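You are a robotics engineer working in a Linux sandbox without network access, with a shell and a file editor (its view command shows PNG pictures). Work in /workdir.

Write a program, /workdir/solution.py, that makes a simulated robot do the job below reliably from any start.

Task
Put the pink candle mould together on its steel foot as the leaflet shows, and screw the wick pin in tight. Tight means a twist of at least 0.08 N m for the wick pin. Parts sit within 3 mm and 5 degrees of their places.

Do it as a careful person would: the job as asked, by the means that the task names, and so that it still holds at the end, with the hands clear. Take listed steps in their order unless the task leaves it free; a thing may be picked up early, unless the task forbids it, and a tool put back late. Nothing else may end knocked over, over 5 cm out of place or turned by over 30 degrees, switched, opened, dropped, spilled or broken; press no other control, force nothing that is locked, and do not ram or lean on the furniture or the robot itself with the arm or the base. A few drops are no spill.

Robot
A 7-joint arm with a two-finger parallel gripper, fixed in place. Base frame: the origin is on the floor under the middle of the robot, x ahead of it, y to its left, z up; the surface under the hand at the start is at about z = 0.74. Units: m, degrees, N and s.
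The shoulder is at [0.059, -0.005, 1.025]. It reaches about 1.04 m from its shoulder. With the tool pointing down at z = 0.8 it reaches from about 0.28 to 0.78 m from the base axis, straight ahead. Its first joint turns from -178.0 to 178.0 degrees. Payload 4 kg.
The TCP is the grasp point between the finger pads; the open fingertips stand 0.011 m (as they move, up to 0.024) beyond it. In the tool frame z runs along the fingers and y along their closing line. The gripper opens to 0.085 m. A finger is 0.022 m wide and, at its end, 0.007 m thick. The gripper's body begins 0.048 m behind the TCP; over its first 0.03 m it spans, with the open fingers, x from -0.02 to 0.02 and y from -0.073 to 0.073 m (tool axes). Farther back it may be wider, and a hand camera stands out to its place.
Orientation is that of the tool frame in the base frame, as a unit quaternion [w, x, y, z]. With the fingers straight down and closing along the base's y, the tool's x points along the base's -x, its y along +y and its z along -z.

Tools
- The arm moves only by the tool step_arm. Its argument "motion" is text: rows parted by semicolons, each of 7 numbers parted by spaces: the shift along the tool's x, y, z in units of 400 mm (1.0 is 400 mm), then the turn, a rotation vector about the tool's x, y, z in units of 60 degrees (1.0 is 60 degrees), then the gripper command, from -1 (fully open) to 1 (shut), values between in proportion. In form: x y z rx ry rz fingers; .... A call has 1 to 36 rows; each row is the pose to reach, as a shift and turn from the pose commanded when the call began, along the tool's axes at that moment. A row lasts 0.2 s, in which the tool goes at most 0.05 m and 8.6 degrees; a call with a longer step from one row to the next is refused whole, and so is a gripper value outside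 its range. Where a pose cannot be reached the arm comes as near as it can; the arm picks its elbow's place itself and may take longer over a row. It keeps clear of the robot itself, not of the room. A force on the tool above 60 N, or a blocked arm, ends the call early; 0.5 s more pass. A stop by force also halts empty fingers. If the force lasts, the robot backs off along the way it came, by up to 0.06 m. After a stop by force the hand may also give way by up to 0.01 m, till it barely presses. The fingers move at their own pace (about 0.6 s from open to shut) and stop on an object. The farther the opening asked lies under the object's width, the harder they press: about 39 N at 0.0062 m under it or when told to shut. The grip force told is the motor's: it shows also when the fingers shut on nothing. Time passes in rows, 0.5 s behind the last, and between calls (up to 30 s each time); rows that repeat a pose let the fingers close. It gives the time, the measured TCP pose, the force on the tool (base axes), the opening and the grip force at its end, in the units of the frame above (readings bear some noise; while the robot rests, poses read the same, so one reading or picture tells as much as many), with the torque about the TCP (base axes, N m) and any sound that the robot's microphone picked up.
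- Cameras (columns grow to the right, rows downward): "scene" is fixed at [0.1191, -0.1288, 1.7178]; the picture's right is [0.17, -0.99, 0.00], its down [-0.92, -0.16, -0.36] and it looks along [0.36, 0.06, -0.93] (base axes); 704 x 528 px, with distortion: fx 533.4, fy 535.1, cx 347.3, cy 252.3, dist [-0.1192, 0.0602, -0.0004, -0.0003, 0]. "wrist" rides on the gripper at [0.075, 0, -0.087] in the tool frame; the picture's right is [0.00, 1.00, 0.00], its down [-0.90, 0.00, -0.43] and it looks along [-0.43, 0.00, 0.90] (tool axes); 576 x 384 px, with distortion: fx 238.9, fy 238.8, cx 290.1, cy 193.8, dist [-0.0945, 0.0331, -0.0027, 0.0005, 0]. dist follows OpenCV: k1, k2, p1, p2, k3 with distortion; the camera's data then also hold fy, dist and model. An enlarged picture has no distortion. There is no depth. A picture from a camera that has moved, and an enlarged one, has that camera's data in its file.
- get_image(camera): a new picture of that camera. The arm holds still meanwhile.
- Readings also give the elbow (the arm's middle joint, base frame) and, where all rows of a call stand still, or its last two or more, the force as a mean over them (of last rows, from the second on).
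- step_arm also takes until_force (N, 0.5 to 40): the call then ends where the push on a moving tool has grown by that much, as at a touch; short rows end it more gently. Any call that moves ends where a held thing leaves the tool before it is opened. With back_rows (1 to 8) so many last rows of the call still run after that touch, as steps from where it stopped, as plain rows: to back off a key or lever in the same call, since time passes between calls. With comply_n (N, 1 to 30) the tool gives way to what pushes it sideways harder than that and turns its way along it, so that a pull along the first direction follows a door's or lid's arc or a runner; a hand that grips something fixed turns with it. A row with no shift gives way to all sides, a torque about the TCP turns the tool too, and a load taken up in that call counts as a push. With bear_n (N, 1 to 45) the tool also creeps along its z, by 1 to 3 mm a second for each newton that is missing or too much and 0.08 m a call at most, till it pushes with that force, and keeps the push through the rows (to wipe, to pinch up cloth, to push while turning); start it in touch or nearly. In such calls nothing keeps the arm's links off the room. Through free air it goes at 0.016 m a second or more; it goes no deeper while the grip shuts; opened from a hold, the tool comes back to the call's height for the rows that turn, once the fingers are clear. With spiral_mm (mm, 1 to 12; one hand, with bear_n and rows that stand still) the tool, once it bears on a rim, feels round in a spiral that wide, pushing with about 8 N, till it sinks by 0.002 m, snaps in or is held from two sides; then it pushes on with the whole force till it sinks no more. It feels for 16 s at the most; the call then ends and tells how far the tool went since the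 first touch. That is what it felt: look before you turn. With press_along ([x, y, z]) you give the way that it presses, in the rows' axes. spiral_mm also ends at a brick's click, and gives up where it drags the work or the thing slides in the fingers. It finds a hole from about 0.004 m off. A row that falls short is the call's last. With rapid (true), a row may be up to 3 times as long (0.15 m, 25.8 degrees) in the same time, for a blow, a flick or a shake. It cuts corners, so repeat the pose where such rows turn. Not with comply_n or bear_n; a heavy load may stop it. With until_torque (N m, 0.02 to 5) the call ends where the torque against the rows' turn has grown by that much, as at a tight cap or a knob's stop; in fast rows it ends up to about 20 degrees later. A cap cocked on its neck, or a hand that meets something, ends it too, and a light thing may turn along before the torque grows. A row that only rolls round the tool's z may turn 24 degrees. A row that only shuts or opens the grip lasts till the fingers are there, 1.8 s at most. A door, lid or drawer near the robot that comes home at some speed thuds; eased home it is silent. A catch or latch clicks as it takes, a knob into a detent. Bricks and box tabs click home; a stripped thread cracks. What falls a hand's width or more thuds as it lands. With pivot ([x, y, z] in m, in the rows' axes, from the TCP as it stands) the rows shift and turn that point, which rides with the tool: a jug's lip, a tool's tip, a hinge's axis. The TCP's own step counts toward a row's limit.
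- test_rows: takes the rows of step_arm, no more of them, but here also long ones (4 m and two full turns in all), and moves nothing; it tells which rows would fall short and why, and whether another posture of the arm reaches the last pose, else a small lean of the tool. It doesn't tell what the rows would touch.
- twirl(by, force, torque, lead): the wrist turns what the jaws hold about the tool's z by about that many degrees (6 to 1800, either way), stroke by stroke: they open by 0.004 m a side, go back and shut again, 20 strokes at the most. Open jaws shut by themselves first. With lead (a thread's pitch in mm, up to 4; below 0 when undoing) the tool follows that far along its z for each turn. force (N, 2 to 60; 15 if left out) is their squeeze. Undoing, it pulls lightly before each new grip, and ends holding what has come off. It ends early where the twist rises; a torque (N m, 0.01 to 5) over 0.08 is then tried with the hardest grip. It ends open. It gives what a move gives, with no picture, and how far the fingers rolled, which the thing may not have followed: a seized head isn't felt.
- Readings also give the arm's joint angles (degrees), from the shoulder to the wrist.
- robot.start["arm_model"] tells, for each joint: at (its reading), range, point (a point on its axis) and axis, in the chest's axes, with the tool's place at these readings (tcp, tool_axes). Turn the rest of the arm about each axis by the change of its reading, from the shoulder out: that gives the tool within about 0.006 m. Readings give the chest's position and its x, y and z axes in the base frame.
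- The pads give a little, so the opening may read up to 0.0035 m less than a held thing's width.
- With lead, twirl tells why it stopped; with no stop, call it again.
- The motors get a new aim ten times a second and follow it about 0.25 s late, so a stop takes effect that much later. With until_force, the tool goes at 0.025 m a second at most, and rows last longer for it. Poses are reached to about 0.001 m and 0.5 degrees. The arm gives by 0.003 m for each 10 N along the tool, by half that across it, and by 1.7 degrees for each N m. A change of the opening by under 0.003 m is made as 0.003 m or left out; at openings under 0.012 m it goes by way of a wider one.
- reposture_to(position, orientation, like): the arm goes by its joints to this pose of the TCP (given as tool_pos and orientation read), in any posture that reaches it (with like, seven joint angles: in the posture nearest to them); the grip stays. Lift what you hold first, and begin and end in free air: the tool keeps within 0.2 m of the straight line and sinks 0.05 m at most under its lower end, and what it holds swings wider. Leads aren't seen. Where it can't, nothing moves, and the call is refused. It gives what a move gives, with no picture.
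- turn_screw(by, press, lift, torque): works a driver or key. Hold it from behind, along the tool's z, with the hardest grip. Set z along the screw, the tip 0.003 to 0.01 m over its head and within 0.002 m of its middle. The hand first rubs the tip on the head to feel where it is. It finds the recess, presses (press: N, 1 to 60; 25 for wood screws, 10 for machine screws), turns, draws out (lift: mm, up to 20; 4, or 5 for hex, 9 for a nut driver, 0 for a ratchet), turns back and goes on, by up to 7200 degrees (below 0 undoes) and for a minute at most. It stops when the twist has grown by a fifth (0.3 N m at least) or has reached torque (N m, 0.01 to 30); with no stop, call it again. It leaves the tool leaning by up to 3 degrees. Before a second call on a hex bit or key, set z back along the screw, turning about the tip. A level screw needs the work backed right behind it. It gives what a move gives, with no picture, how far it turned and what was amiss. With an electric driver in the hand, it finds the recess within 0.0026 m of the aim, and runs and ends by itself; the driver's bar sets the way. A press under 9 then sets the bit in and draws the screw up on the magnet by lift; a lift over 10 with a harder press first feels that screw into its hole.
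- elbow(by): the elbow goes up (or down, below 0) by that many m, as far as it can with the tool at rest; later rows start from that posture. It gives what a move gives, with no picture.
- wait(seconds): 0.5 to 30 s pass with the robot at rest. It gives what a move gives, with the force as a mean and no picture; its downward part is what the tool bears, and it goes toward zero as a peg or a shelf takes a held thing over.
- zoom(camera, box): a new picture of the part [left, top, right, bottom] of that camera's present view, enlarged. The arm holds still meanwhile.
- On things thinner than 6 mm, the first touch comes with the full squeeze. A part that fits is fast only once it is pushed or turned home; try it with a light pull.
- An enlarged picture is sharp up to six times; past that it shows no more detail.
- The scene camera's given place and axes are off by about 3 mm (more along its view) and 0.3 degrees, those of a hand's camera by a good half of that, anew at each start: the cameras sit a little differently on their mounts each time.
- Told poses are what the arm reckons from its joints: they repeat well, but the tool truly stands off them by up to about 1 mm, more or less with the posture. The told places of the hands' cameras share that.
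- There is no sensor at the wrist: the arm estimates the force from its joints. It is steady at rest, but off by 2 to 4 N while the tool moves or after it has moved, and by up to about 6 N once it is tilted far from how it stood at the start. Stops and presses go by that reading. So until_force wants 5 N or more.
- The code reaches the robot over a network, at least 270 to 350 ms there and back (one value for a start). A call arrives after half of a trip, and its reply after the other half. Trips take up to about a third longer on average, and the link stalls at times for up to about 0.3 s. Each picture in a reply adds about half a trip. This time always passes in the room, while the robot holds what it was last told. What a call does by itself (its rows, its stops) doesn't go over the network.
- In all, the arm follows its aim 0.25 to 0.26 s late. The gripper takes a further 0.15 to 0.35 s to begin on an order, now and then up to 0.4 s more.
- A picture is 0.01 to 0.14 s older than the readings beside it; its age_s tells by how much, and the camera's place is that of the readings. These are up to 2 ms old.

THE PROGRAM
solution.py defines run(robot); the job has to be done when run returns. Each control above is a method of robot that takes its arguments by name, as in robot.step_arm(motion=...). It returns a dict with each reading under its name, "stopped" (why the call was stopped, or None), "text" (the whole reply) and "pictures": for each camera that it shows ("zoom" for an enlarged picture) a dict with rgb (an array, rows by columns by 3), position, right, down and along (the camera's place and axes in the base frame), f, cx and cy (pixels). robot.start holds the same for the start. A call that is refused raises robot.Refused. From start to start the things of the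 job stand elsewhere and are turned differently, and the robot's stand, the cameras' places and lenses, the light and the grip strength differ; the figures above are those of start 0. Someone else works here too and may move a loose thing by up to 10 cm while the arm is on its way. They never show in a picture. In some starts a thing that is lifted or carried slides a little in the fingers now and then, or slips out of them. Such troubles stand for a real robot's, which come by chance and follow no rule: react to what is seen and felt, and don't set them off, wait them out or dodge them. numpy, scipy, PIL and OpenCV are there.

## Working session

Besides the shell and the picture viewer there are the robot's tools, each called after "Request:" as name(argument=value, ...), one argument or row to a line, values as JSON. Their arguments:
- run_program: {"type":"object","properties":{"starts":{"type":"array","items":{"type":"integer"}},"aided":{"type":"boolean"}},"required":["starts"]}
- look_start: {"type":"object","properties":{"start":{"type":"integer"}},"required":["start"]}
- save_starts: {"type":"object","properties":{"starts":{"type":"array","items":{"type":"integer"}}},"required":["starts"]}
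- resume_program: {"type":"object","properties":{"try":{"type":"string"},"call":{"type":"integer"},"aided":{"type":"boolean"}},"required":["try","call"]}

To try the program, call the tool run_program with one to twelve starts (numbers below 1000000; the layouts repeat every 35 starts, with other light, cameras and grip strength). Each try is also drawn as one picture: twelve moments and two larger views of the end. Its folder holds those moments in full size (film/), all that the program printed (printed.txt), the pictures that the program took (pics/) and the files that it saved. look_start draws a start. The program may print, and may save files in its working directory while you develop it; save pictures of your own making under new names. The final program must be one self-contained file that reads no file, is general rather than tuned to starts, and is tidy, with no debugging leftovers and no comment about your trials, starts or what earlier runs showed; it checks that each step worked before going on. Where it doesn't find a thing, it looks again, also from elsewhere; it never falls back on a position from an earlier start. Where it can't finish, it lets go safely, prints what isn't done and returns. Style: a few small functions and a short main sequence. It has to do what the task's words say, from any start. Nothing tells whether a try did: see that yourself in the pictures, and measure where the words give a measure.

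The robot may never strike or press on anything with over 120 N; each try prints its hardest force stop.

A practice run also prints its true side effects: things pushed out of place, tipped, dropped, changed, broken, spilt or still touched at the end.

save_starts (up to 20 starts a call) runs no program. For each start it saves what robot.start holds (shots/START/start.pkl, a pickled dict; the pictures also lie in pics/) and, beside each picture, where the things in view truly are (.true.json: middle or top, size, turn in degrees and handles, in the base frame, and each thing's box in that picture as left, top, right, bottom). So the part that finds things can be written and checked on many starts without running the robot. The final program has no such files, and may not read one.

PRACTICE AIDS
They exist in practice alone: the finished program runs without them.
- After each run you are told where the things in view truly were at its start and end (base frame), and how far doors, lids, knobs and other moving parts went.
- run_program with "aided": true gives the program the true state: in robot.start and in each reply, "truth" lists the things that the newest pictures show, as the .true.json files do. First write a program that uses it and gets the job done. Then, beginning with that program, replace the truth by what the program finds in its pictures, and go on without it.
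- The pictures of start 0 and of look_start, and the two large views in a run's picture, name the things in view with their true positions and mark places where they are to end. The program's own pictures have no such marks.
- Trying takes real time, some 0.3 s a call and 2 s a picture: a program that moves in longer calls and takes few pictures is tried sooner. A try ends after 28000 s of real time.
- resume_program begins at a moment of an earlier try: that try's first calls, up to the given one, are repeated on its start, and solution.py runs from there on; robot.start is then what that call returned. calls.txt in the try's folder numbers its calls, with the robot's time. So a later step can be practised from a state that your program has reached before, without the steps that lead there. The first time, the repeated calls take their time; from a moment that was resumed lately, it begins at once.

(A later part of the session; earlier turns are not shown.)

```bash
cd /workdir; ls; ls src dev runs; cat build.sh; cat src/a_vision.py
```

```text
build.sh
dev
mont.py
pics
runs
shots
solution.py
src
start0
dev:
ba.py
ba2.py
ba3.py
drops.py
geo.py
lib0.py
lib1.py
probe.py
rect.py
t.py
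t1.py
t2.py
t3.py
tum.py

runs:
001_start0
003_start0
004_start0
005_start0
006_start0
006_start1
006_start13
006_start15
006_start16
006_start17
006_start19
006_start2
006_start4
006_start5
006_start7
006_start8
007_start0
008_start0
009_start0
010_start0
011_start0
012_start0
013_start1
013_start2
013_start5
013_start7
014_start10
014_start11
014_start12
014_start13
014_start3
014_start4
014_start5
014_start6
014_start8
014_start9
015_start0
015_start10
015_start12
015_start14
015_start15
015_start16
015_start2
015_start6
016_start0

src:
a_vision.py
b_arm.py
z_debug.py
#!/bin/bash
cd /workdir; if [ "$1" = final ]; then cat src/a_vision.py src/b_arm.py > solution.py; else cat src/a_vision.py src/b_arm.py src/z_debug.py > solution.py; fi; python3 -c "import solution"
"""Put the split candle mould together on its steel foot and screw the wick pin in.

Every part has an edge model that is fitted to the wrist camera's pictures: on the
table before it is taken, in the hand before it is set in, and on the mould afterwards.
Lengths are in mm, angles in degrees, and poses are 4 x 4 matrices in the base frame.
"""
import functools
import itertools

import cv2
import numpy as np
from numpy.linalg import inv, norm
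from scipy.spatial import ConvexHull
from scipy.spatial.distance import cdist
from scipy.spatial.transform import Rotation


# ---------------------------------------------------------------- geometry

def pose(x=0, y=0, z=0, yaw=0, pitch=0, roll=0):
    T = np.eye(4)
    T[:3, :3] = Rotation.from_euler("ZYX", [yaw, pitch, roll], degrees=True).as_matrix()
    T[:3, 3] = x, y, z
    return T


def from_vector(v):
    """The pose for a shift and a rotation vector."""
    T = pose(*v[:3])
    T[:3, :3] = Rotation.from_rotvec(v[3:], degrees=True).as_matrix()
    return T


def to_vector(T):
    return np.r_[T[:3, 3], Rotation.from_matrix(T[:3, :3]).as_rotvec(degrees=True)]


def heading(T):
    return np.degrees(np.arctan2(T[1, 0], T[0, 0]))


def apply(T, points):
    return np.asarray(points) @ T[:3, :3].T + T[:3, 3]


def unit(v):
    return v / (norm(v, axis=-1, keepdims=True) + 1e-9)


# ---------------------------------------------------------------- shapes

class Shape:
    """Edge samples (point, direction, and the normal where a round side can only show
    as an outline) and the convex solids (planes) that the thing is made of."""

    def __init__(self, edges=(), solids=()):
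        self.edges = np.reshape(edges, (-1, 3, 3))
        self.solids = list(solids)
        self.points = self.edges[:, 0]

    def __add__(self, other):
        return Shape(np.vstack([self.edges, other.edges]), self.solids + other.solids)

    def at(self, T):
        edges = self.edges @ T[:3, :3].T
        edges[:, 0] += T[:3, 3]
        return Shape(edges, [planes @ inv(T) for planes in self.solids])

    def hides(self, points, eye):
        hidden = np.zeros(len(points), bool)
        for planes in self.solids:
            height = points @ planes[:, :3].T + planes[:, 3] + 0.12
            rate = (eye - points) @ planes[:, :3].T + 1e-9
            enter = np.where(rate < 0, -height / rate, 0).max(1)
            hidden |= enter < np.where(rate > 0, -height / rate, 1).min(1)
        return hidden

    def clearance(self, points):
        return min((points @ planes[:, :3].T + planes[:, 3]).max(1).min() for planes in self.solids)


def rectangle(a, b, z, cut=0):
    """A closed outline of half-sizes a and b, with that much cut off its corners."""
    corner = [(a, b - cut), (a - cut, b)] if cut else [(a, b)]
    side = corner + [(-x, y) for x, y in corner[::-1]]
    return np.array([(x, y, z) for x, y in side + [(-x, -y) for x, y in side] + side[:1]], float)


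def bracket(a, b, z):
    """Three sides of a mould half, from the parting plane round its back."""
    return np.array([(0, b, z), (a - 1, b, z), (a, b - 1, z), (a, 1 - b, z), (a - 1, -b, z), (0, -b, z)], float)


def circle(r, z):
    t = np.linspace(0, 2 * np.pi, 25)
    return np.c_[r * np.cos(t), r * np.sin(t), np.full(25, z)]


def line(corners, normal=(0, 0, 0), spacing=4):
    edges = []
    for a, b in zip(np.array(corners[:-1], float), np.array(corners[1:], float)):
        n = int(norm(b - a) / spacing + 0.55)
        edges += [(a + (b - a) * (k + 0.5) / n, unit(b - a), normal) for k in range(n)]
    return Shape(edges)


def hull(points):
    return Shape(solids=[np.unique(ConvexHull(np.reshape(points, (-1, 3))).equations.round(6), axis=0)])


def block(*outlines, smooth=False):
    """A convex solid through outlines that lie one above another."""
    sides = [line(side, unit(side[0] * (1, 1, 0)) * smooth) for side in np.stack(outlines, 1)]
    return sum([line(outline) for outline in outlines] + sides, hull(outlines))


def ring(*outlines):
    """A ring whose cross-section has a corner on each of the outlines."""
    sections = np.stack(outlines, 1)
    pieces = [hull(sections[k:k + 2]) for k in range(len(sections) - 1)]
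    return sum([line(outline) for outline in outlines] + pieces, Shape())


def half_shape():
    t = np.radians(np.arange(-90, 91, 10))
    r = 13.3 + 1.7 * abs(np.sin(6 * t))
    flutes = np.c_[r * np.cos(t), r * np.sin(t), 0 * t]
    shape = line(np.vstack([flutes, flutes[::-1] + (0, 0, 92), flutes[:1]]))
    for a, b, z0, z1, c in ((29, 25, 0.6, 30, 0.8), (26.5, 22.5, 30, 50, 0.8),
                            (24, 20, 50, 70, 0.8), (21.5, 17.5, 70, 92, 1.5)):
        shape += block(bracket(a, b, z0), bracket(a, b, z1 - c), bracket(a - c, b - c, z1))
    return shape


def band_shape(a, b):
    section = (0, 0.5), (0, 11.5), (0.5, 12), (3.2, 12), (4, 11.2), (4, 0.8)
    return ring(*[rectangle(a - inset, b - inset, z) for inset, z in section])


FOOT = (block(rectangle(70, 55, 0), rectangle(70, 55, 15), rectangle(69, 54, 16))
        + ring(rectangle(34, 30, 16), rectangle(34, 30, 23.8), rectangle(31.5, 27.5, 24),
               rectangle(29.5, 25.5, 22), rectangle(29.5, 25.5, 16))
        + block(circle(12, 16), circle(11.8, 34), smooth=True))
HALF = half_shape()
FUNNEL = (ring(rectangle(25, 21, 0, 1.5), rectangle(25, 21, 10, 1.5), rectangle(22.3, 18.3, 8, 0.3), rectangle(22.8, 18.8, 0, 0.3))
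          + line(rectangle(25, 21, 10, 1.5), spacing=1.5) + Shape(block(circle(27, 8), circle(27, 28), smooth=True).edges)
          + ring(circle(27, 8), circle(27, 28), circle(24.4, 28), circle(12, 10.5), circle(12, 8)))
PIN = (block(circle(2, 0), circle(2, 125), smooth=True) + block(circle(12.6, 125), circle(12.6, 141), smooth=True)
       + line(circle(2, 0), spacing=0.5) + line(circle(12.6, 125), spacing=1.5) + line(circle(12.6, 141), spacing=1.5))
STAND = block(rectangle(35, 35, 0, 2), rectangle(35, 35, 54.5, 2))
LEAFLET = block(rectangle(2, 211, 0), rectangle(2, 211, 303)).at(pose(2, pitch=29))
PAD = (line([(11, 44.3, -25.5), (11, 44.3, 8.2), (11, 49.3, 8.2), (11, 49.3, -25.5)] * 2)
       + line([(-11, 42.9, -22), (-11, 42.9, 5)]) + line([(-6, 42.9, 11), (6, 42.9, 11)]))
OPEN_PADS = PAD + PAD.at(np.diag([1, -1, 1, 1]))


def fingertip(width):
    """How far the fingertips stand beyond the TCP at that opening."""
    return np.interp(width, (25, 44, 54, 62, 70, 85), (24, 22, 20.2, 18.4, 16, 11))


@functools.cache
def hand(width):
    """The gripper with its camera and the wrist, in the tool frame."""
    def box(x0, x1, y0, y1, z0, z1):
        return block(*[rectangle((x1 - x0) / 2, (y1 - y0) / 2, z) + ((x0 + x1) / 2, (y0 + y1) / 2, 0) for z in (z0, z1)])

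    y, z = width / 2, fingertip(width)
    finger = (box(-11, 11, y, y + 7, z - 37, z) + box(-8, 8, y + 7, y + 13, z - 45, z - 8)
              + box(-19, 19, y + 3, y + 33, z - 85, z - 42))
    return (finger + finger.at(pose(yaw=180)) + box(-20, 20, -40, 40, -100, -48) + box(-53, 38, -38, 38, -120, -82)
            + box(62, 97, -13, 13, -115, -83) + box(-46, 80, -46, 46, -300, -120))


# ---------------------------------------------------------------- seeing

# hue, its tolerance, least saturation
COLOURS = {"pink": (333, 17, 0.22), "blue": (220, 20, 0.38), "yellow": (50, 16, 0.33),
           "red": (358, 16, 0.35), "brass": (37, 16, 0.62), "wood": (35, 16, 0.25)}


class Picture:
    """An undistorted picture, its camera's pose, and the things that may block the view."""

    def __init__(self, data, camera, blockers=Shape()):
        self.camera, self.blockers = camera, blockers
        self.f, self.centre = data["f"], np.array([data["cx"], data["cy"]])
        rgb = cv2.GaussianBlur(data["rgb"].astype(np.float32) / 255, (0, 0), 0.7)
        self.image, self.hsv = np.sqrt(rgb), cv2.cvtColor(rgb, cv2.COLOR_RGB2HSV)
        self.size = np.array(rgb.shape[1::-1])
        self.regions = dict.fromkeys((None, "steel", "brass"), np.ones_like(rgb[..., 0]))
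        self.faintest = max(0.008, 3 * np.median(norm(np.diff(self.image, axis=1), axis=2)))

    def project(self, points):
        p = apply(inv(self.camera), points)
        return self.f * p[..., :2] / np.maximum(p[..., 2:], 1) + self.centre

    def on_plane(self, pixels, z):
        rays = np.insert((pixels - self.centre) / self.f, 2, 1, axis=-1) @ self.camera[:3, :3].T
        return self.camera[:3, 3] + rays * (z - self.camera[2, 3]) / rays[..., 2:]

    def scale(self, point):
        """Pixels for each mm at that point."""
        return self.f / apply(inv(self.camera), point)[2]

    def mask(self, colour):
        h, s, v = cv2.split(self.hsv)
        if colour == "steel":
            ridge = v / (cv2.morphologyEx(v, cv2.MORPH_OPEN, np.ones((9, 9))) + 0.01)
            return ((ridge > 1.25) & (s < 0.25)).astype(np.float32)
        hue, tolerance, saturation = COLOURS[colour]
        return ((abs((h - hue + 180) % 360 - 180) < tolerance) & (s > saturation) & (v > 0.08)).astype(np.float32)

    def near(self, colour):
        if colour not in self.regions:
            self.regions[colour] = cv2.dilate(self.mask(colour), np.ones((7, 7)))
        return self.regions[colour]

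    def edges_of(self, shape, T):
        """The visible edge samples: points (shape's frame), pixels, and normals in the picture."""
        eye = apply(inv(T), self.camera[:3, 3])
        points, directions, normals = shape.edges.transpose(1, 0, 2)
        pixels = self.project(apply(T, points))
        along = self.project(apply(T, points + directions)) - pixels
        across = np.cross(unit(eye - points), directions)
        seen = (abs(pixels - self.size / 2) < self.size / 2 - 4).all(1) & (norm(across, axis=1) > 0.2)
        seen &= norm(np.cross(unit(across), normals), axis=1) < 0.132
        seen[seen] = ~(shape + self.blockers.at(inv(T))).hides(points[seen], eye)
        return points[seen], pixels[seen], unit(along[seen, ::-1] * (-1, 1))

    def nearest_edges(self, pixels, normals, reach):
        """How far along each normal the picture's nearest clear edge lies (nan: none)."""
        steps = np.arange(-2 * round(2 * reach) - 4, 2 * round(2 * reach) + 5) / 4
        rays = pixels[:, None] + steps[:, None] * normals[:, None]
        strips = [sample(self.image, rays + k * normals[:, None, ::-1] * (-1, 1)) for k in range(-2, 3)]
        profile = np.mean(strips, 0)
        slope = norm(profile[:, 4:] - profile[:, :-4], axis=2)
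        askew = norm(strips[-1] - strips[0], axis=2)[:, 3:-3] / 4
        middle, steps = slope[:, 1:-1], steps[3:-3]
        peak = (middle >= slope[:, :-2]) & (middle > slope[:, 2:]) & (middle > np.maximum(self.faintest, 2 * askew))
        merit = peak * np.sqrt(middle) * np.exp(-(steps / reach) ** 2)
        return np.where(peak.any(1), steps[merit.argmax(1)], np.nan)

    def misfit(self, shape, poses, reach, colour):
        """For each edge sample at the first pose, in units of the reach: how far off the
        picture's edge lies (nan: none of that colour), and how far the other poses move it."""
        points, pixels, normals = self.edges_of(shape, poses[0])
        if not len(points):
            return np.empty((0, len(poses)))
        reach = max(reach * self.scale(apply(poses[0], points.mean(0))), 1.5)
        error = self.nearest_edges(pixels, normals, reach)
        error[sample(self.near(colour), (pixels + np.nan_to_num(error)[:, None] * normals)[None])[0] == 0] = np.nan
        moved = [((self.project(apply(T, points)) - pixels) * normals).sum(1) for T in poses[1:]]
        return np.transpose([error] + moved) / reach


def sample(image, pixels):
    return cv2.remap(image, pixels.astype(np.float32), None, cv2.INTER_LINEAR, borderMode=cv2.BORDER_REPLICATE)


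def refine(pictures, shape, guess, freedom, colour=None):
    """Fit the shape's edges to the pictures'. freedom: how far it may shift and turn from
    the guess, in its own axes. Returns the pose and the share of its edges that were met."""
    state, prior = np.zeros(6), 1 / np.square(freedom, dtype=float)
    for reach in np.geomspace(min(3, max(freedom[:3])), 0.5, 6):
        poses = [guess @ from_vector(state + d) for d in 0.01 * np.eye(7, 6, -1)]
        misfit = np.vstack([picture.misfit(shape, poses, reach, colour) for picture in pictures])
        met, error, slopes = np.isfinite(misfit[:, 0]), np.nan_to_num(misfit[:, 0]), misfit[:, 1:] / 0.01
        step = np.zeros(6)
        for _ in range(4):
            weight = met / (1 + (3 * (error - slopes @ step)) ** 2)
            step = np.linalg.solve(slopes.T * weight @ slopes + np.diag(prior), slopes.T * weight @ error - prior * state)
        state += step
    return guess @ from_vector(state), np.sum(met & (abs(error - slopes @ step) < 0.6)) / (len(met) + 20 * len(pictures))


def slide(picture, shape, guesses, radius, colour, detail=0.9):
    """Slide each guess by up to radius over the picture, shrunk to detail pixels a mm. The best matches come first."""
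    middle = apply(guesses[0], shape.points.mean(0))
    shrink = min(1, detail / picture.scale(middle))
    image = cv2.resize(picture.image, None, fx=shrink, fy=shrink, interpolation=cv2.INTER_AREA)
    wanted = cv2.resize(picture.near(colour), image.shape[1::-1], interpolation=cv2.INTER_AREA) > 0
    gy, gx = np.gradient(cv2.GaussianBlur(image, (0, 0), 0.6), axis=(0, 1))
    r = int(radius * picture.scale(middle) * shrink) + 1
    maps = []
    for angle in np.arange(12, dtype=np.float32) * np.pi / 12:
        c, s = np.cos(angle), np.sin(angle)
        edge = norm(c * gx + s * gy, axis=2) - 2 * norm(c * gy - s * gx, axis=2)
        maps.append(np.pad(wanted * np.sqrt(np.clip(edge / 0.06 - 0.05, 0, 1)), r + 1))
    windows = np.lib.stride_tricks.sliding_window_view(np.array(maps), (2 * r + 1, 2 * r + 1), axis=(1, 2))
    matches = []
    for T in guesses:
        points, pixels, normals = picture.edges_of(shape, T)
        bins = np.round(np.arctan2(normals[:, 1], normals[:, 0]) * 12 / np.pi).astype(int) % 12
        u, v = ((pixels + 0.5) * shrink + 1).astype(int).T
        crowd = 1 / np.maximum(1, (cdist(pixels, pixels) < CROWD * picture.scale(middle)).sum(1))
        score = np.tensordot(crowd.astype(np.float32), windows[bins, v, u], 1)
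        shift = (np.array(np.unravel_index(score.argmax(), score.shape))[::-1] - r) / shrink
        middle = apply(T, points.mean(0)) if len(points) else middle
        step = picture.on_plane(picture.project(middle) + shift, middle[2]) - middle
        matches.append((score.max() / (crowd.sum() + SOFT), pose(*step) @ T))
    return [T for _, T in sorted(matches, key=lambda match: -match[0])]


CROWD, SOFT = 3, 30


def locate(picture, shape, guesses, radius, freedom, colour=None):
    """The shape's pose near one of the guesses, and the share of its edges that were met."""
    fits = [refine([picture], shape, T, freedom, colour) for T in slide(picture, shape, guesses, radius, colour)[:5]]
    return max(fits, key=lambda fit: fit[1])


def spots(picture, colour, z, inner, outer, centre):
    """Likely places, best first, where a ring of that colour stands alone at height z."""
    dx, dy = np.mgrid[-450:450:2, -450:450:2]
    x, y = dx + centre[0], dy + centre[1]
    pixels = picture.project(np.dstack([x, y, np.full(x.shape, z)]))
    plan = sample(picture.mask(colour), pixels) * (abs(pixels - picture.size / 2) < picture.size / 2).all(2)
    r = np.hypot(*np.mgrid[-80:81:2, -80:81:2])
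    rim, gap = (r >= inner) & (r <= outer), (r < inner - 6) | (abs(r - outer - 18) < 8)
    score = cv2.filter2D(plan, -1, rim / rim.sum() - 1.5 * gap / gap.sum()) * np.exp(-(np.hypot(dx, dy) / 380) ** 4)
    for _ in range(5):
        k = np.unravel_index(score.argmax(), score.shape)
        if score[k] > 0.08:
            yield x[k], y[k]
        score[np.hypot(x - x[k], y - y[k]) < 35] = 0
```

```bash
cd /workdir; cat src/b_arm.py
```

```text
# ---------------------------------------------------------------- the arm

TABLE = 740
DOWN = pose(roll=180)                                   # fingers down, camera toward +x
MOUNT = pose(75.1, 0, -87.7, pitch=-25.5) @ pose(yaw=90)  # the wrist camera as told, in the tool frame
SHOULDER, WRIST, REACH = np.array([60, 0, 1025]), (0, 0, -309.5), 722
OPEN = 85.2


class Setback(Exception):
    """A step did not work out."""


def raised(T, height):
    return pose(z=height) @ T


def lean(T):
    """The angle between a tool's z and straight down."""
    return np.degrees(np.arccos(np.clip(-T[2, 2], -1, 1)))


def bearing(T):
    return np.degrees(np.arctan2(T[1, 3], T[0, 3] - SHOULDER[0]))


def wrist_roll(T):
    """About where the last joint stands at that tool pose."""
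    return (np.degrees(np.arctan2(T[0, 1], -T[1, 1])) - bearing(T) + 180) % 360 - 180


def stretch(T):
    return norm(apply(T, WRIST) - SHOULDER)


def within_reach(T):
    """The same place, with the hand leaning toward the robot as far as the arm's length asks."""
    frame = pose(*T[:3, 3], yaw=bearing(T))
    for angle in range(45):
        leaning = frame @ pose(pitch=-angle) @ inv(frame) @ T
        if stretch(leaning) <= REACH:
            break
    return leaning


def route(start, goal, step):
    """Poses on the straight way to the goal, turning the way round that the wrist can."""
    turn = wrist_roll(goal) + bearing(goal) - wrist_roll(start) - bearing(start)
    shift = goal[:3, 3] - start[:3, 3]
    facing = pose(*-start[:3, 3]) @ start
    tilt = to_vector(inv(pose(*goal[:3, 3], yaw=turn) @ facing) @ goal)
    n = 1 + int(max(norm(shift) / step, (abs(turn) + norm(tilt)) / 6))
    return [pose(*start[:3, 3] + k * shift, yaw=k * turn) @ facing @ from_vector(k * tilt) for k in np.arange(1, n + 1) / n]


class Arm:
    def __init__(self, robot):
        self.robot, self.opening, self.correction = robot, OPEN, np.eye(4)
        self.lens = robot.start["pictures"]["wrist"]
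        self.holding = None
        self.read(robot.start)

    def read(self, reply, aim=None):
        """Take over a reply. Unless the move was stopped, its aim is exacter than the reading."""
        self.width = 1000 * reply["grip_width"]
        self.tool = pose(*1000 * np.array(reply["tool_pos"]))
        self.tool[:3, :3] = Rotation.from_quat(np.roll(reply["orientation"], -1)).as_matrix()
        if aim is not None and not reply["stopped"] and norm(to_vector(inv(aim) @ self.tool)) < 2:
            self.tool = aim
        if self.holding and (self.width < self.holding[2] - 4 or "left the tool" in (reply["stopped"] or "")):
            part, self.holding = self.holding[0], None
            raise Setback(f"the {part.name} slipped out of the fingers")
        return not reply["stopped"]

    def move(self, goal, step=30, guard=None):
        """Go straight to the goal, step mm a row. False if a force of guard N ended the move."""
        poses = route(self.tool, goal, step)
        for first in range(0, len(poses), 28):
            leg = poses[first:first + 28]
            rows = [np.r_[to_vector(inv(self.tool) @ T) / np.repeat((400, 60), 3), 1 - 2 * self.opening / OPEN] for T in leg]
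            motion = "; ".join(" ".join(f"{v:.6f}" for v in row) for row in rows)
            if not self.read(self.robot.step_arm(motion=motion, **({"until_force": guard} if guard else {})), leg[-1]):
                return False
        return True

    def grip(self, opening):
        self.opening = min(opening, OPEN)
        self.move(self.tool)

    def rise(self, height):
        if self.tool[2, 3] < height - 2:
            self.move(within_reach(raised(self.tool, height - self.tool[2, 3])), step=20)

    def travel(self, goal, height):
        """Go up to that height at least, and across to above the goal."""
        self.rise(height)
        if not self.move(within_reach(raised(goal, max(0, height - goal[2, 3])))):
            raise Setback("the arm was stopped on its way")

    def look(self, points, margin, blockers=Shape()):
        """An enlarged picture of these points. It also tells the tool's pose most exactly."""
        p = apply(inv(self.tool @ MOUNT), points)
        p[:, 2] = np.maximum(p[:, 2], 30)
        p = np.vstack([p + (margin, margin, 0), p - (margin, margin, 0)])
        K = np.array([[self.lens["f"], 0, self.lens["cx"]], [0, self.lens["fy"], self.lens["cy"]], [0, 0, 1]])
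        pixels = cv2.projectPoints(p, np.zeros(3), np.zeros(3), K, np.array(self.lens["dist"]))[0][:, 0]
        size = np.array(self.lens["rgb"].shape[1::-1])
        low = np.clip(pixels.min(0), 0, size - 40)
        box = np.r_[low, np.clip(pixels.max(0), low + 40, size)].astype(int)
        data = self.robot.zoom(camera="wrist", box=box.tolist())["pictures"]["zoom"]
        camera = pose(*1000 * np.array(data["position"]))
        camera[:3, :3] = Rotation.from_matrix(np.c_[data["right"], data["down"], data["along"]]).as_matrix()
        self.tool = camera @ inv(MOUNT)
        fingers = Shape(solids=hand(round(self.width)).at(self.tool).solids[:7])
        return Picture(data, camera @ self.correction, blockers + fingers)

    def calibrate(self):
        """Find how the camera truly sits on the hand, from the open finger pads."""
        self.grip(OPEN)
        picture = self.look(apply(self.tool, OPEN_PADS.points), 8)
        picture.blockers = Shape()
        guesses = [self.tool @ pose(*shift) for shift in np.mgrid[-3:4:3, -3:4:3, -3:4:3].reshape(3, -1).T]
        pads, share = max((refine(picture, OPEN_PADS, T, (5, 5, 5, 0.01, 0.01, 0.01)) for T in guesses), key=lambda f: f[1])
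        if share > 0.7:
            self.correction = inv(self.tool @ MOUNT) @ self.tool @ inv(pads) @ picture.camera
        return share > 0.7


# ---------------------------------------------------------------- the things

RESTING = (20, 20, 0.3, 0.1, 0.1, 20)
SEEN = 0.42     # the share of its edges that a thing must show


class Thing:
    """Something on the table. ring: the height, and inner and outer radius, of the ring of
    its colour that it shows from above. period: the turn after which it looks the same."""

    def __init__(self, name, shape, colour, ring=None, period=180):
        self.name, self.shape, self.colour, self.ring, self.period = name, shape, colour, ring, period
        self.pose = None

    def points(self):
        return apply(self.pose, self.shape.points)

    def turned(self, T):
        middle = pose(*self.shape.points.mean(0)[:2])
        return [T @ middle @ pose(yaw=yaw) @ inv(middle) for yaw in range(0, self.period, 6)]


class Part(Thing):
    """A piece of the mould. seat: its height on the foot. entry: how far above the seat it is
    still free. grips: (turn, width) for the ways to take it, fingertips at height tips."""

    def __init__(self, name, shape, colour, ring, seat, entry, tips, grips, period=180):
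        super().__init__(name, shape, colour, ring, period)
        self.entry, self.tips, self.grips = entry, tips, grips
        self.seats = [pose(z=seat, yaw=yaw) for yaw in range(0, 360, min(period, 180))]
        self.seat = None

    def grasps(self):
        """(Tool pose in the part's frame, width) for each way to take it."""
        for (yaw, width), tilt in itertools.product(self.grips, range(-30, 31, 5)):
            t = np.radians(tilt)
            x, z = 0, self.tips + 11 * abs(np.sin(t))
            if self.shape is HALF:      # the pads must stay clear of the other half
                x = 1.5 + 11 / np.cos(t) + max(0, (z - 92) * np.tan(t) * np.cos(np.radians(yaw)))
            yield pose(x, 0, z, yaw, tilt) @ DOWN @ pose(z=-fingertip(width)), width


def half():
    return Part("mould half", HALF, "pink", (46, 0, 26), 16, 21, 72, [(0, 35), (180, 35)], period=360)


def band(colour, a, b, seat):
    grips = [(0, 2 * b), (180, 2 * b), (90, 2 * a), (270, 2 * a)]
    return Part(colour + " band", band_shape(a, b), colour, (8, b - 4, a + 5), seat, 112 - seat, 2.5, grips)


class Bench:
    """What is known of the things on the table."""

    def __init__(self):
        self.foot = Thing("foot", FOOT, "brass", (30, 0, 11))
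        self.stand = Thing("pin stand", STAND, "wood", (45, 0, 46), period=90)
        self.leaflet = Thing("leaflet", LEAFLET, None)
        funnel = Part("funnel", FUNNEL, "steel", (28, 22, 28), 100, 12, 12, [(yaw, 54) for yaw in range(0, 360, 45)])
        self.pin = Part("wick pin", PIN, None, None, 21, 89, 121, [(yaw, 25) for yaw in range(0, 360, 30)], period=30)
        self.parts = [half(), half(), band("blue", 31, 27, 46), band("yellow", 28.5, 24.5, 66),
                      band("red", 26, 22, 86), funnel, self.pin]

    def loose(self):
        return [self.stand, self.leaflet] + [part for part in self.parts if part.seat is None]

    def others(self, *left_out):
        things = [thing for thing in [self.foot] + self.loose() if thing.pose is not None and thing not in left_out]
        return sum((thing.shape.at(thing.pose) for thing in things), Shape())

    def safe_height(self, hang=25):
        """The TCP's height at which something that hangs so far below it passes over all things."""
        return max(TABLE + 155, self.others(self.leaflet).points[:, 2].max(initial=0)) + 15 + hang


# ---------------------------------------------------------------- finding things

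def search(arm, bench, thing, overview):
    """Look closely at each spot of the overview where the thing might be."""
    if thing is bench.leaflet:
        guesses = [pose(*bench.foot.pose[:2, 3] + (150, y), TABLE, yaw) for y in (-80, 0, 80) for yaw in range(-16, 17, 2)]
        found, share = locate(overview, LEAFLET, guesses, 80, RESTING)
        return found if share > 0.3 else None
    z, inner, outer = thing.ring
    centre = (600, -100) if thing is bench.foot else bench.foot.pose[:2, 3]
    twins = [part.pose[:2, 3] for part in bench.parts if part.shape is thing.shape and part.pose is not None]
    for x, y in spots(overview, thing.colour, TABLE + z, inner, outer, centre):
        if any(norm(twin - (x, y)) < 35 for twin in twins):
            continue
        guesses = thing.turned(pose(x, y, TABLE) @ pose(*-thing.shape.points.mean(0)[:2]))
        picture = arm.look(apply(guesses[0], thing.shape.points), 35, bench.others())
        found, share = locate(picture, thing.shape, guesses, 24, RESTING, thing.colour)
        if share > SEEN and all(norm(twin - found[:2, 3]) > 5 for twin in twins):
            return found
    return None


def survey(arm, bench, wanted):
    """Check from above where everything stands; look from elsewhere for what is missing."""
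    arm.opening = OPEN
    for x, y, z in ((400, -80, 1230), (470, -230, 1200), (470, 60, 1200), (330, -80, 1150), (560, -80, 1200)):
        arm.travel(pose(x, y, z) @ DOWN @ pose(pitch=25), bench.safe_height())
        if arm.width < OPEN - 2:
            arm.grip(OPEN)
        overview = arm.look(apply(pose(x + 260, y, TABLE), rectangle(300, 400, 0)), 0)
        things = [thing for thing in [bench.foot] + bench.loose() if thing is not bench.pin]
        for thing in things:
            if thing.pose is not None and thing is not bench.leaflet:
                overview.blockers = bench.others(thing)
                found, share = refine(overview, thing.shape, thing.pose, RESTING, thing.colour)
                if share < SEEN or norm(found[:3, 3] - thing.pose[:3, 3]) > 6:
                    thing.pose = None
        overview.blockers = Shape()
        for thing in things:
            if thing.pose is None and (thing is bench.foot or bench.foot.pose is not None):
                thing.pose = search(arm, bench, thing, overview)
        bench.pin.pose = None if bench.stand.pose is None else raised(bench.stand.pose, 9.5)
        if bench.foot.pose is not None and wanted.pose is not None:
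            return
    raise Setback(f"the {wanted.name if bench.foot.pose is not None else 'foot'} is not to be seen")


# ---------------------------------------------------------------- handling a part

def strain(T, rise):
    """How awkward a tool pose is that must also be held some way higher."""
    beyond = max(stretch(T), stretch(raised(T, rise))) - REACH
    return lean(T) + 0.04 * abs(wrist_roll(T)) + 2 * max(0, abs(wrist_roll(T)) - 150) + 10 * max(0, beyond)


def best_seat(bench, part, grasp):
    return min(part.seats, key=lambda seat: strain(bench.foot.pose @ seat @ grasp, part.entry))


def crowding(tool, width, obstacles):
    """A cost for the hand coming close to the obstacles or the table, at that pose and on its way there."""
    near = obstacles.points[norm(obstacles.points - tool[:3, 3], axis=1) < 300]
    points = apply(inv(tool), near)
    gap = hand(width).clearance(np.vstack([points + (0, 0, back) for back in (0, 20, 45)] + [(0, 0, 999)]))
    floor = apply(tool, hand(width).points)[:, 2].min() - TABLE
    return 3 * max(0, 6 - gap) + 40 * max(0, 1 - min(gap, floor))


def plan_grasp(bench, part):
    obstacles = bench.others(part)

    def cost(option):
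        grasp, width = option
        placing = bench.foot.pose @ best_seat(bench, part, grasp) @ grasp
        return (strain(part.pose @ grasp, 55 if part is bench.pin else 20) + strain(placing, part.entry) + 0.3 * width
                + crowding(part.pose @ grasp, width + 14, obstacles) + crowding(placing, width + 8, obstacles)
                + 10 * (part.shape is HALF and grasp[0, 0] < 0))

    return min(part.grasps(), key=cost)


def spot_again(arm, bench, part):
    """Measure the part from close by. False if it isn't where it was."""
    if part is bench.pin:
        picture = arm.look(np.vstack([part.points(), bench.stand.points()]), 10, bench.others(bench.stand))
        bench.stand.pose, share = locate(picture, STAND, [bench.stand.pose], 8, RESTING, "wood")
        picture.blockers += STAND.at(bench.stand.pose)
        upright = pose(*bench.stand.pose[:2, 3], TABLE + 9.5)
        upright[:3, :3] = pose(yaw=heading(part.pose))[:3, :3]
        leans = [upright @ pose(pitch=a, roll=b) for a in (-2, 0, 2) for b in (-2, 0, 2)]
        found, share = max((refine(picture, PIN, T, (1, 1, 0.3, 3, 3, 0.01)) for T in leans), key=lambda f: f[1])
    else:
        picture = arm.look(part.points(), 14, bench.others(part))
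        guesses = part.turned(part.pose) if part.shape is FUNNEL else [part.pose]
        found, share = locate(picture, part.shape, guesses, 10, RESTING, part.colour)
        if part.period == 180 and found[:3, 0] @ part.pose[:3, 0] < 0:
            found = found @ pose(yaw=180)
    turn = norm(to_vector(inv(part.pose) @ found)[3:])
    part.pose = found if share > SEEN else None
    return share > SEEN and turn < 15


def pick(arm, bench, part):
    """Take the part and lift it. Returns the tool's pose in the part's frame."""
    grasp, width = plan_grasp(bench, part)
    back = grasp @ pose(z=-45)
    arm.opening = width + 14
    arm.travel(part.pose @ back, bench.safe_height())
    arm.move(within_reach(part.pose @ back))
    if not spot_again(arm, bench, part):
        raise Setback(f"the {part.name} has moved")
    arm.move(part.pose @ back)
    if not arm.move(part.pose @ grasp, step=5, guard=8):
        raise Setback(f"the hand met something on its way to the {part.name}")
    arm.grip(0)
    if not -4 < arm.width - width < 2.5:
        raise Setback(f"the fingers missed the {part.name}")
    arm.holding = part, part.pose @ grasp, arm.width
    part.pose = None
    arm.move(raised(arm.tool, 55 if part is bench.pin else 20), step=8)
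    return grasp


def sight_foot(arm, bench, part, T, radius):
    """A picture of the foot and of the part at pose T; the foot's pose is taken from it."""
    foot, shape = bench.foot, part.shape.at(T)
    picture = arm.look(np.vstack([shape.points, foot.points()]), 8, bench.others(foot, part) + shape)
    freedom = (radius, radius, 0.1, 0.01, 0.01, radius / 2)
    found, share = locate(picture, foot.shape, [foot.pose], radius - 1, freedom)
    if share < 0.35:
        raise Setback("the foot has moved")
    foot.pose = pose(*found[:2, 3], TABLE, heading(found))
    picture.blockers = bench.others(part)
    return picture


def measure(arm, bench, part, grasp, radius):
    """See the held part and the mould in one picture. Returns the grasp as it is now."""
    picture = sight_foot(arm, bench, part, arm.tool @ inv(grasp), radius)
    guesses = [arm.tool @ pose(z=12) @ pose(pitch=pitch) @ pose(z=-12) for pitch in np.arange(-12, 13, 1.5)]
    flat = part.shape is not FUNNEL and part is not bench.pin
    freedom = (4, 0.7, 4, 0.7 if flat else 1.5, 6, 0.7 if flat else 3)
    tool, share = locate(picture, part.shape.at(inv(grasp)), guesses, 8, freedom, part.colour)
    if share < SEEN:
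        raise Setback(f"the {part.name} is not to be seen in the hand")
    return grasp @ inv(tool) @ arm.tool


def set_in(arm, bench, part, grasp):
    """Carry the part to the mould, line it up by sight and lower it onto its seat."""
    foot, seat = bench.foot, best_seat(bench, part, grasp)
    beside = pose(4 if part.shape is HALF else 0)      # a half comes down clear of the other one
    aim = seat @ pose(0.25 if part.shape is HALF else 0)
    hang = arm.tool[2, 3] - apply(arm.tool @ inv(grasp), part.shape.points)[:, 2].min()
    arm.travel(raised(foot.pose @ seat @ beside @ grasp, part.entry + 5), bench.safe_height(hang))
    grasp = measure(arm, bench, part, grasp, 6)
    for guard in (8, 12, 16):
        over = raised(foot.pose @ seat @ beside @ grasp, part.entry)
        arm.travel(over, arm.tool[2, 3])
        arm.move(over, step=5, guard=10)
        grasp = measure(arm, bench, part, grasp, 1.5)
        arm.move(raised(foot.pose @ aim @ grasp, part.entry), step=3)
        if arm.move(foot.pose @ aim @ grasp, step=3, guard=guard):
            break
        arm.move(raised(foot.pose @ aim @ grasp, part.entry), step=5)
    else:
        raise Setback(f"the {part.name} does not go onto its seat")
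    arm.holding, part.pose = None, foot.pose @ seat
    arm.grip(arm.width + 12)
    return seat


def check_seated(arm, bench, part, seat):
    """Draw back, and see that the part sits where it belongs."""
    arm.move(within_reach(arm.tool @ pose(z=-part.entry - 30 if part.colour in ("blue", "yellow", "red") else -45)), step=10)
    foot = bench.foot
    picture = sight_foot(arm, bench, part, part.pose, 1.5)
    found, share = refine(picture, part.shape, foot.pose @ seat, (1, 1, 3, 2, 2, 2), part.colour)
    error = to_vector(inv(foot.pose @ seat) @ found)
    if share < SEEN or norm(error[:3]) > 2.2 or norm(error[3:]) > 3.5:
        raise Setback(f"the {part.name} does not sit right")
    part.seat, part.pose = seat, foot.pose @ seat
    foot.shape += part.shape.at(seat)
    for twin in bench.parts:
        if twin.shape is part.shape and twin is not part:
            twin.seats = [seat @ pose(yaw=180)]


def let_go(arm, bench):
    """Put down what the hand holds where it came from, open the fingers and rise."""
    if arm.holding:
        part, origin, _ = arm.holding
        arm.travel(origin, bench.safe_height(origin[2, 3] - TABLE + 10))
        arm.move(raised(origin, 55 if part is bench.pin else 20))
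        arm.move(origin, step=3, guard=8)
        arm.holding = None
    arm.grip(max(arm.opening, arm.width + 12))
    arm.move(within_reach(arm.tool @ pose(z=-45)), step=10)


def mount(arm, bench, part):
    """Fit one part, starting afresh after a setback."""
    for _ in range(8):
        survey(arm, bench, part)
        try:
            seat = set_in(arm, bench, part, pick(arm, bench, part))
            if part is not bench.pin:
                check_seated(arm, bench, part, seat)
            return
        except Setback as setback:
            print(f"Trying again: {setback}.")
            let_go(arm, bench)
    raise Setback(f"the {part.name} could not be fitted")


def knob_pose(arm, bench):
    """The pin as it stands in the mould."""
    picture = sight_foot(arm, bench, bench.pin, bench.pin.pose, 1.5)
    guesses = [bench.foot.pose @ pose(z=z) for z in (17, 19, 21, 23)]
    found, share = max((refine(picture, PIN, T, (0.3, 0.3, 4, 1, 1, 0.01)) for T in guesses), key=lambda f: f[1])
    if share < SEEN:
        raise Setback("the wick pin is not to be seen in the mould")
    return found


def screw_in(arm, bench):
    """Take the knob from straight above and turn it until it holds the torque twice running."""
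    arm.grip(40)
    pin = knob_pose(arm, bench)
    arm.move(pose(*apply(pin, (0, 0, 145 + 2)), heading(arm.tool)) @ DOWN, step=5, guard=8)
    turned = 0
    for _ in range(6):
        reply = arm.robot.twirl(by=1800, lead=0.7, torque=0.16)
        arm.read(reply)
        turned += reply["fingers rolled"]
        if "torque" in (reply["stopped"] or "") and reply["fingers rolled"] < 15:
            break
    else:
        raise Setback("the wick pin does not come tight")
    arm.move(within_reach(raised(arm.tool, 30)), step=10)
    knob_pose(arm, bench)
    if turned < 1200:
        raise Setback("the wick pin is tight before it is all the way down")
    bench.pin.seat = bench.pin.seats[0]


def run(robot):
    arm, bench = Arm(robot), Bench()
    try:
        arm.calibrate()
        for part in bench.parts:
            mount(arm, bench, part)
        screw_in(arm, bench)
        print("The mould is together and the wick pin is tight.")
    except (Setback, robot.Refused) as trouble:
        missing = [part.name for part in bench.parts if part.seat is None]
        print(f"Stopped: {trouble}. Not done: {', '.join(missing)}.")
        let_go(arm, bench)
    arm.move(within_reach(raised(arm.tool, 60)))
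```

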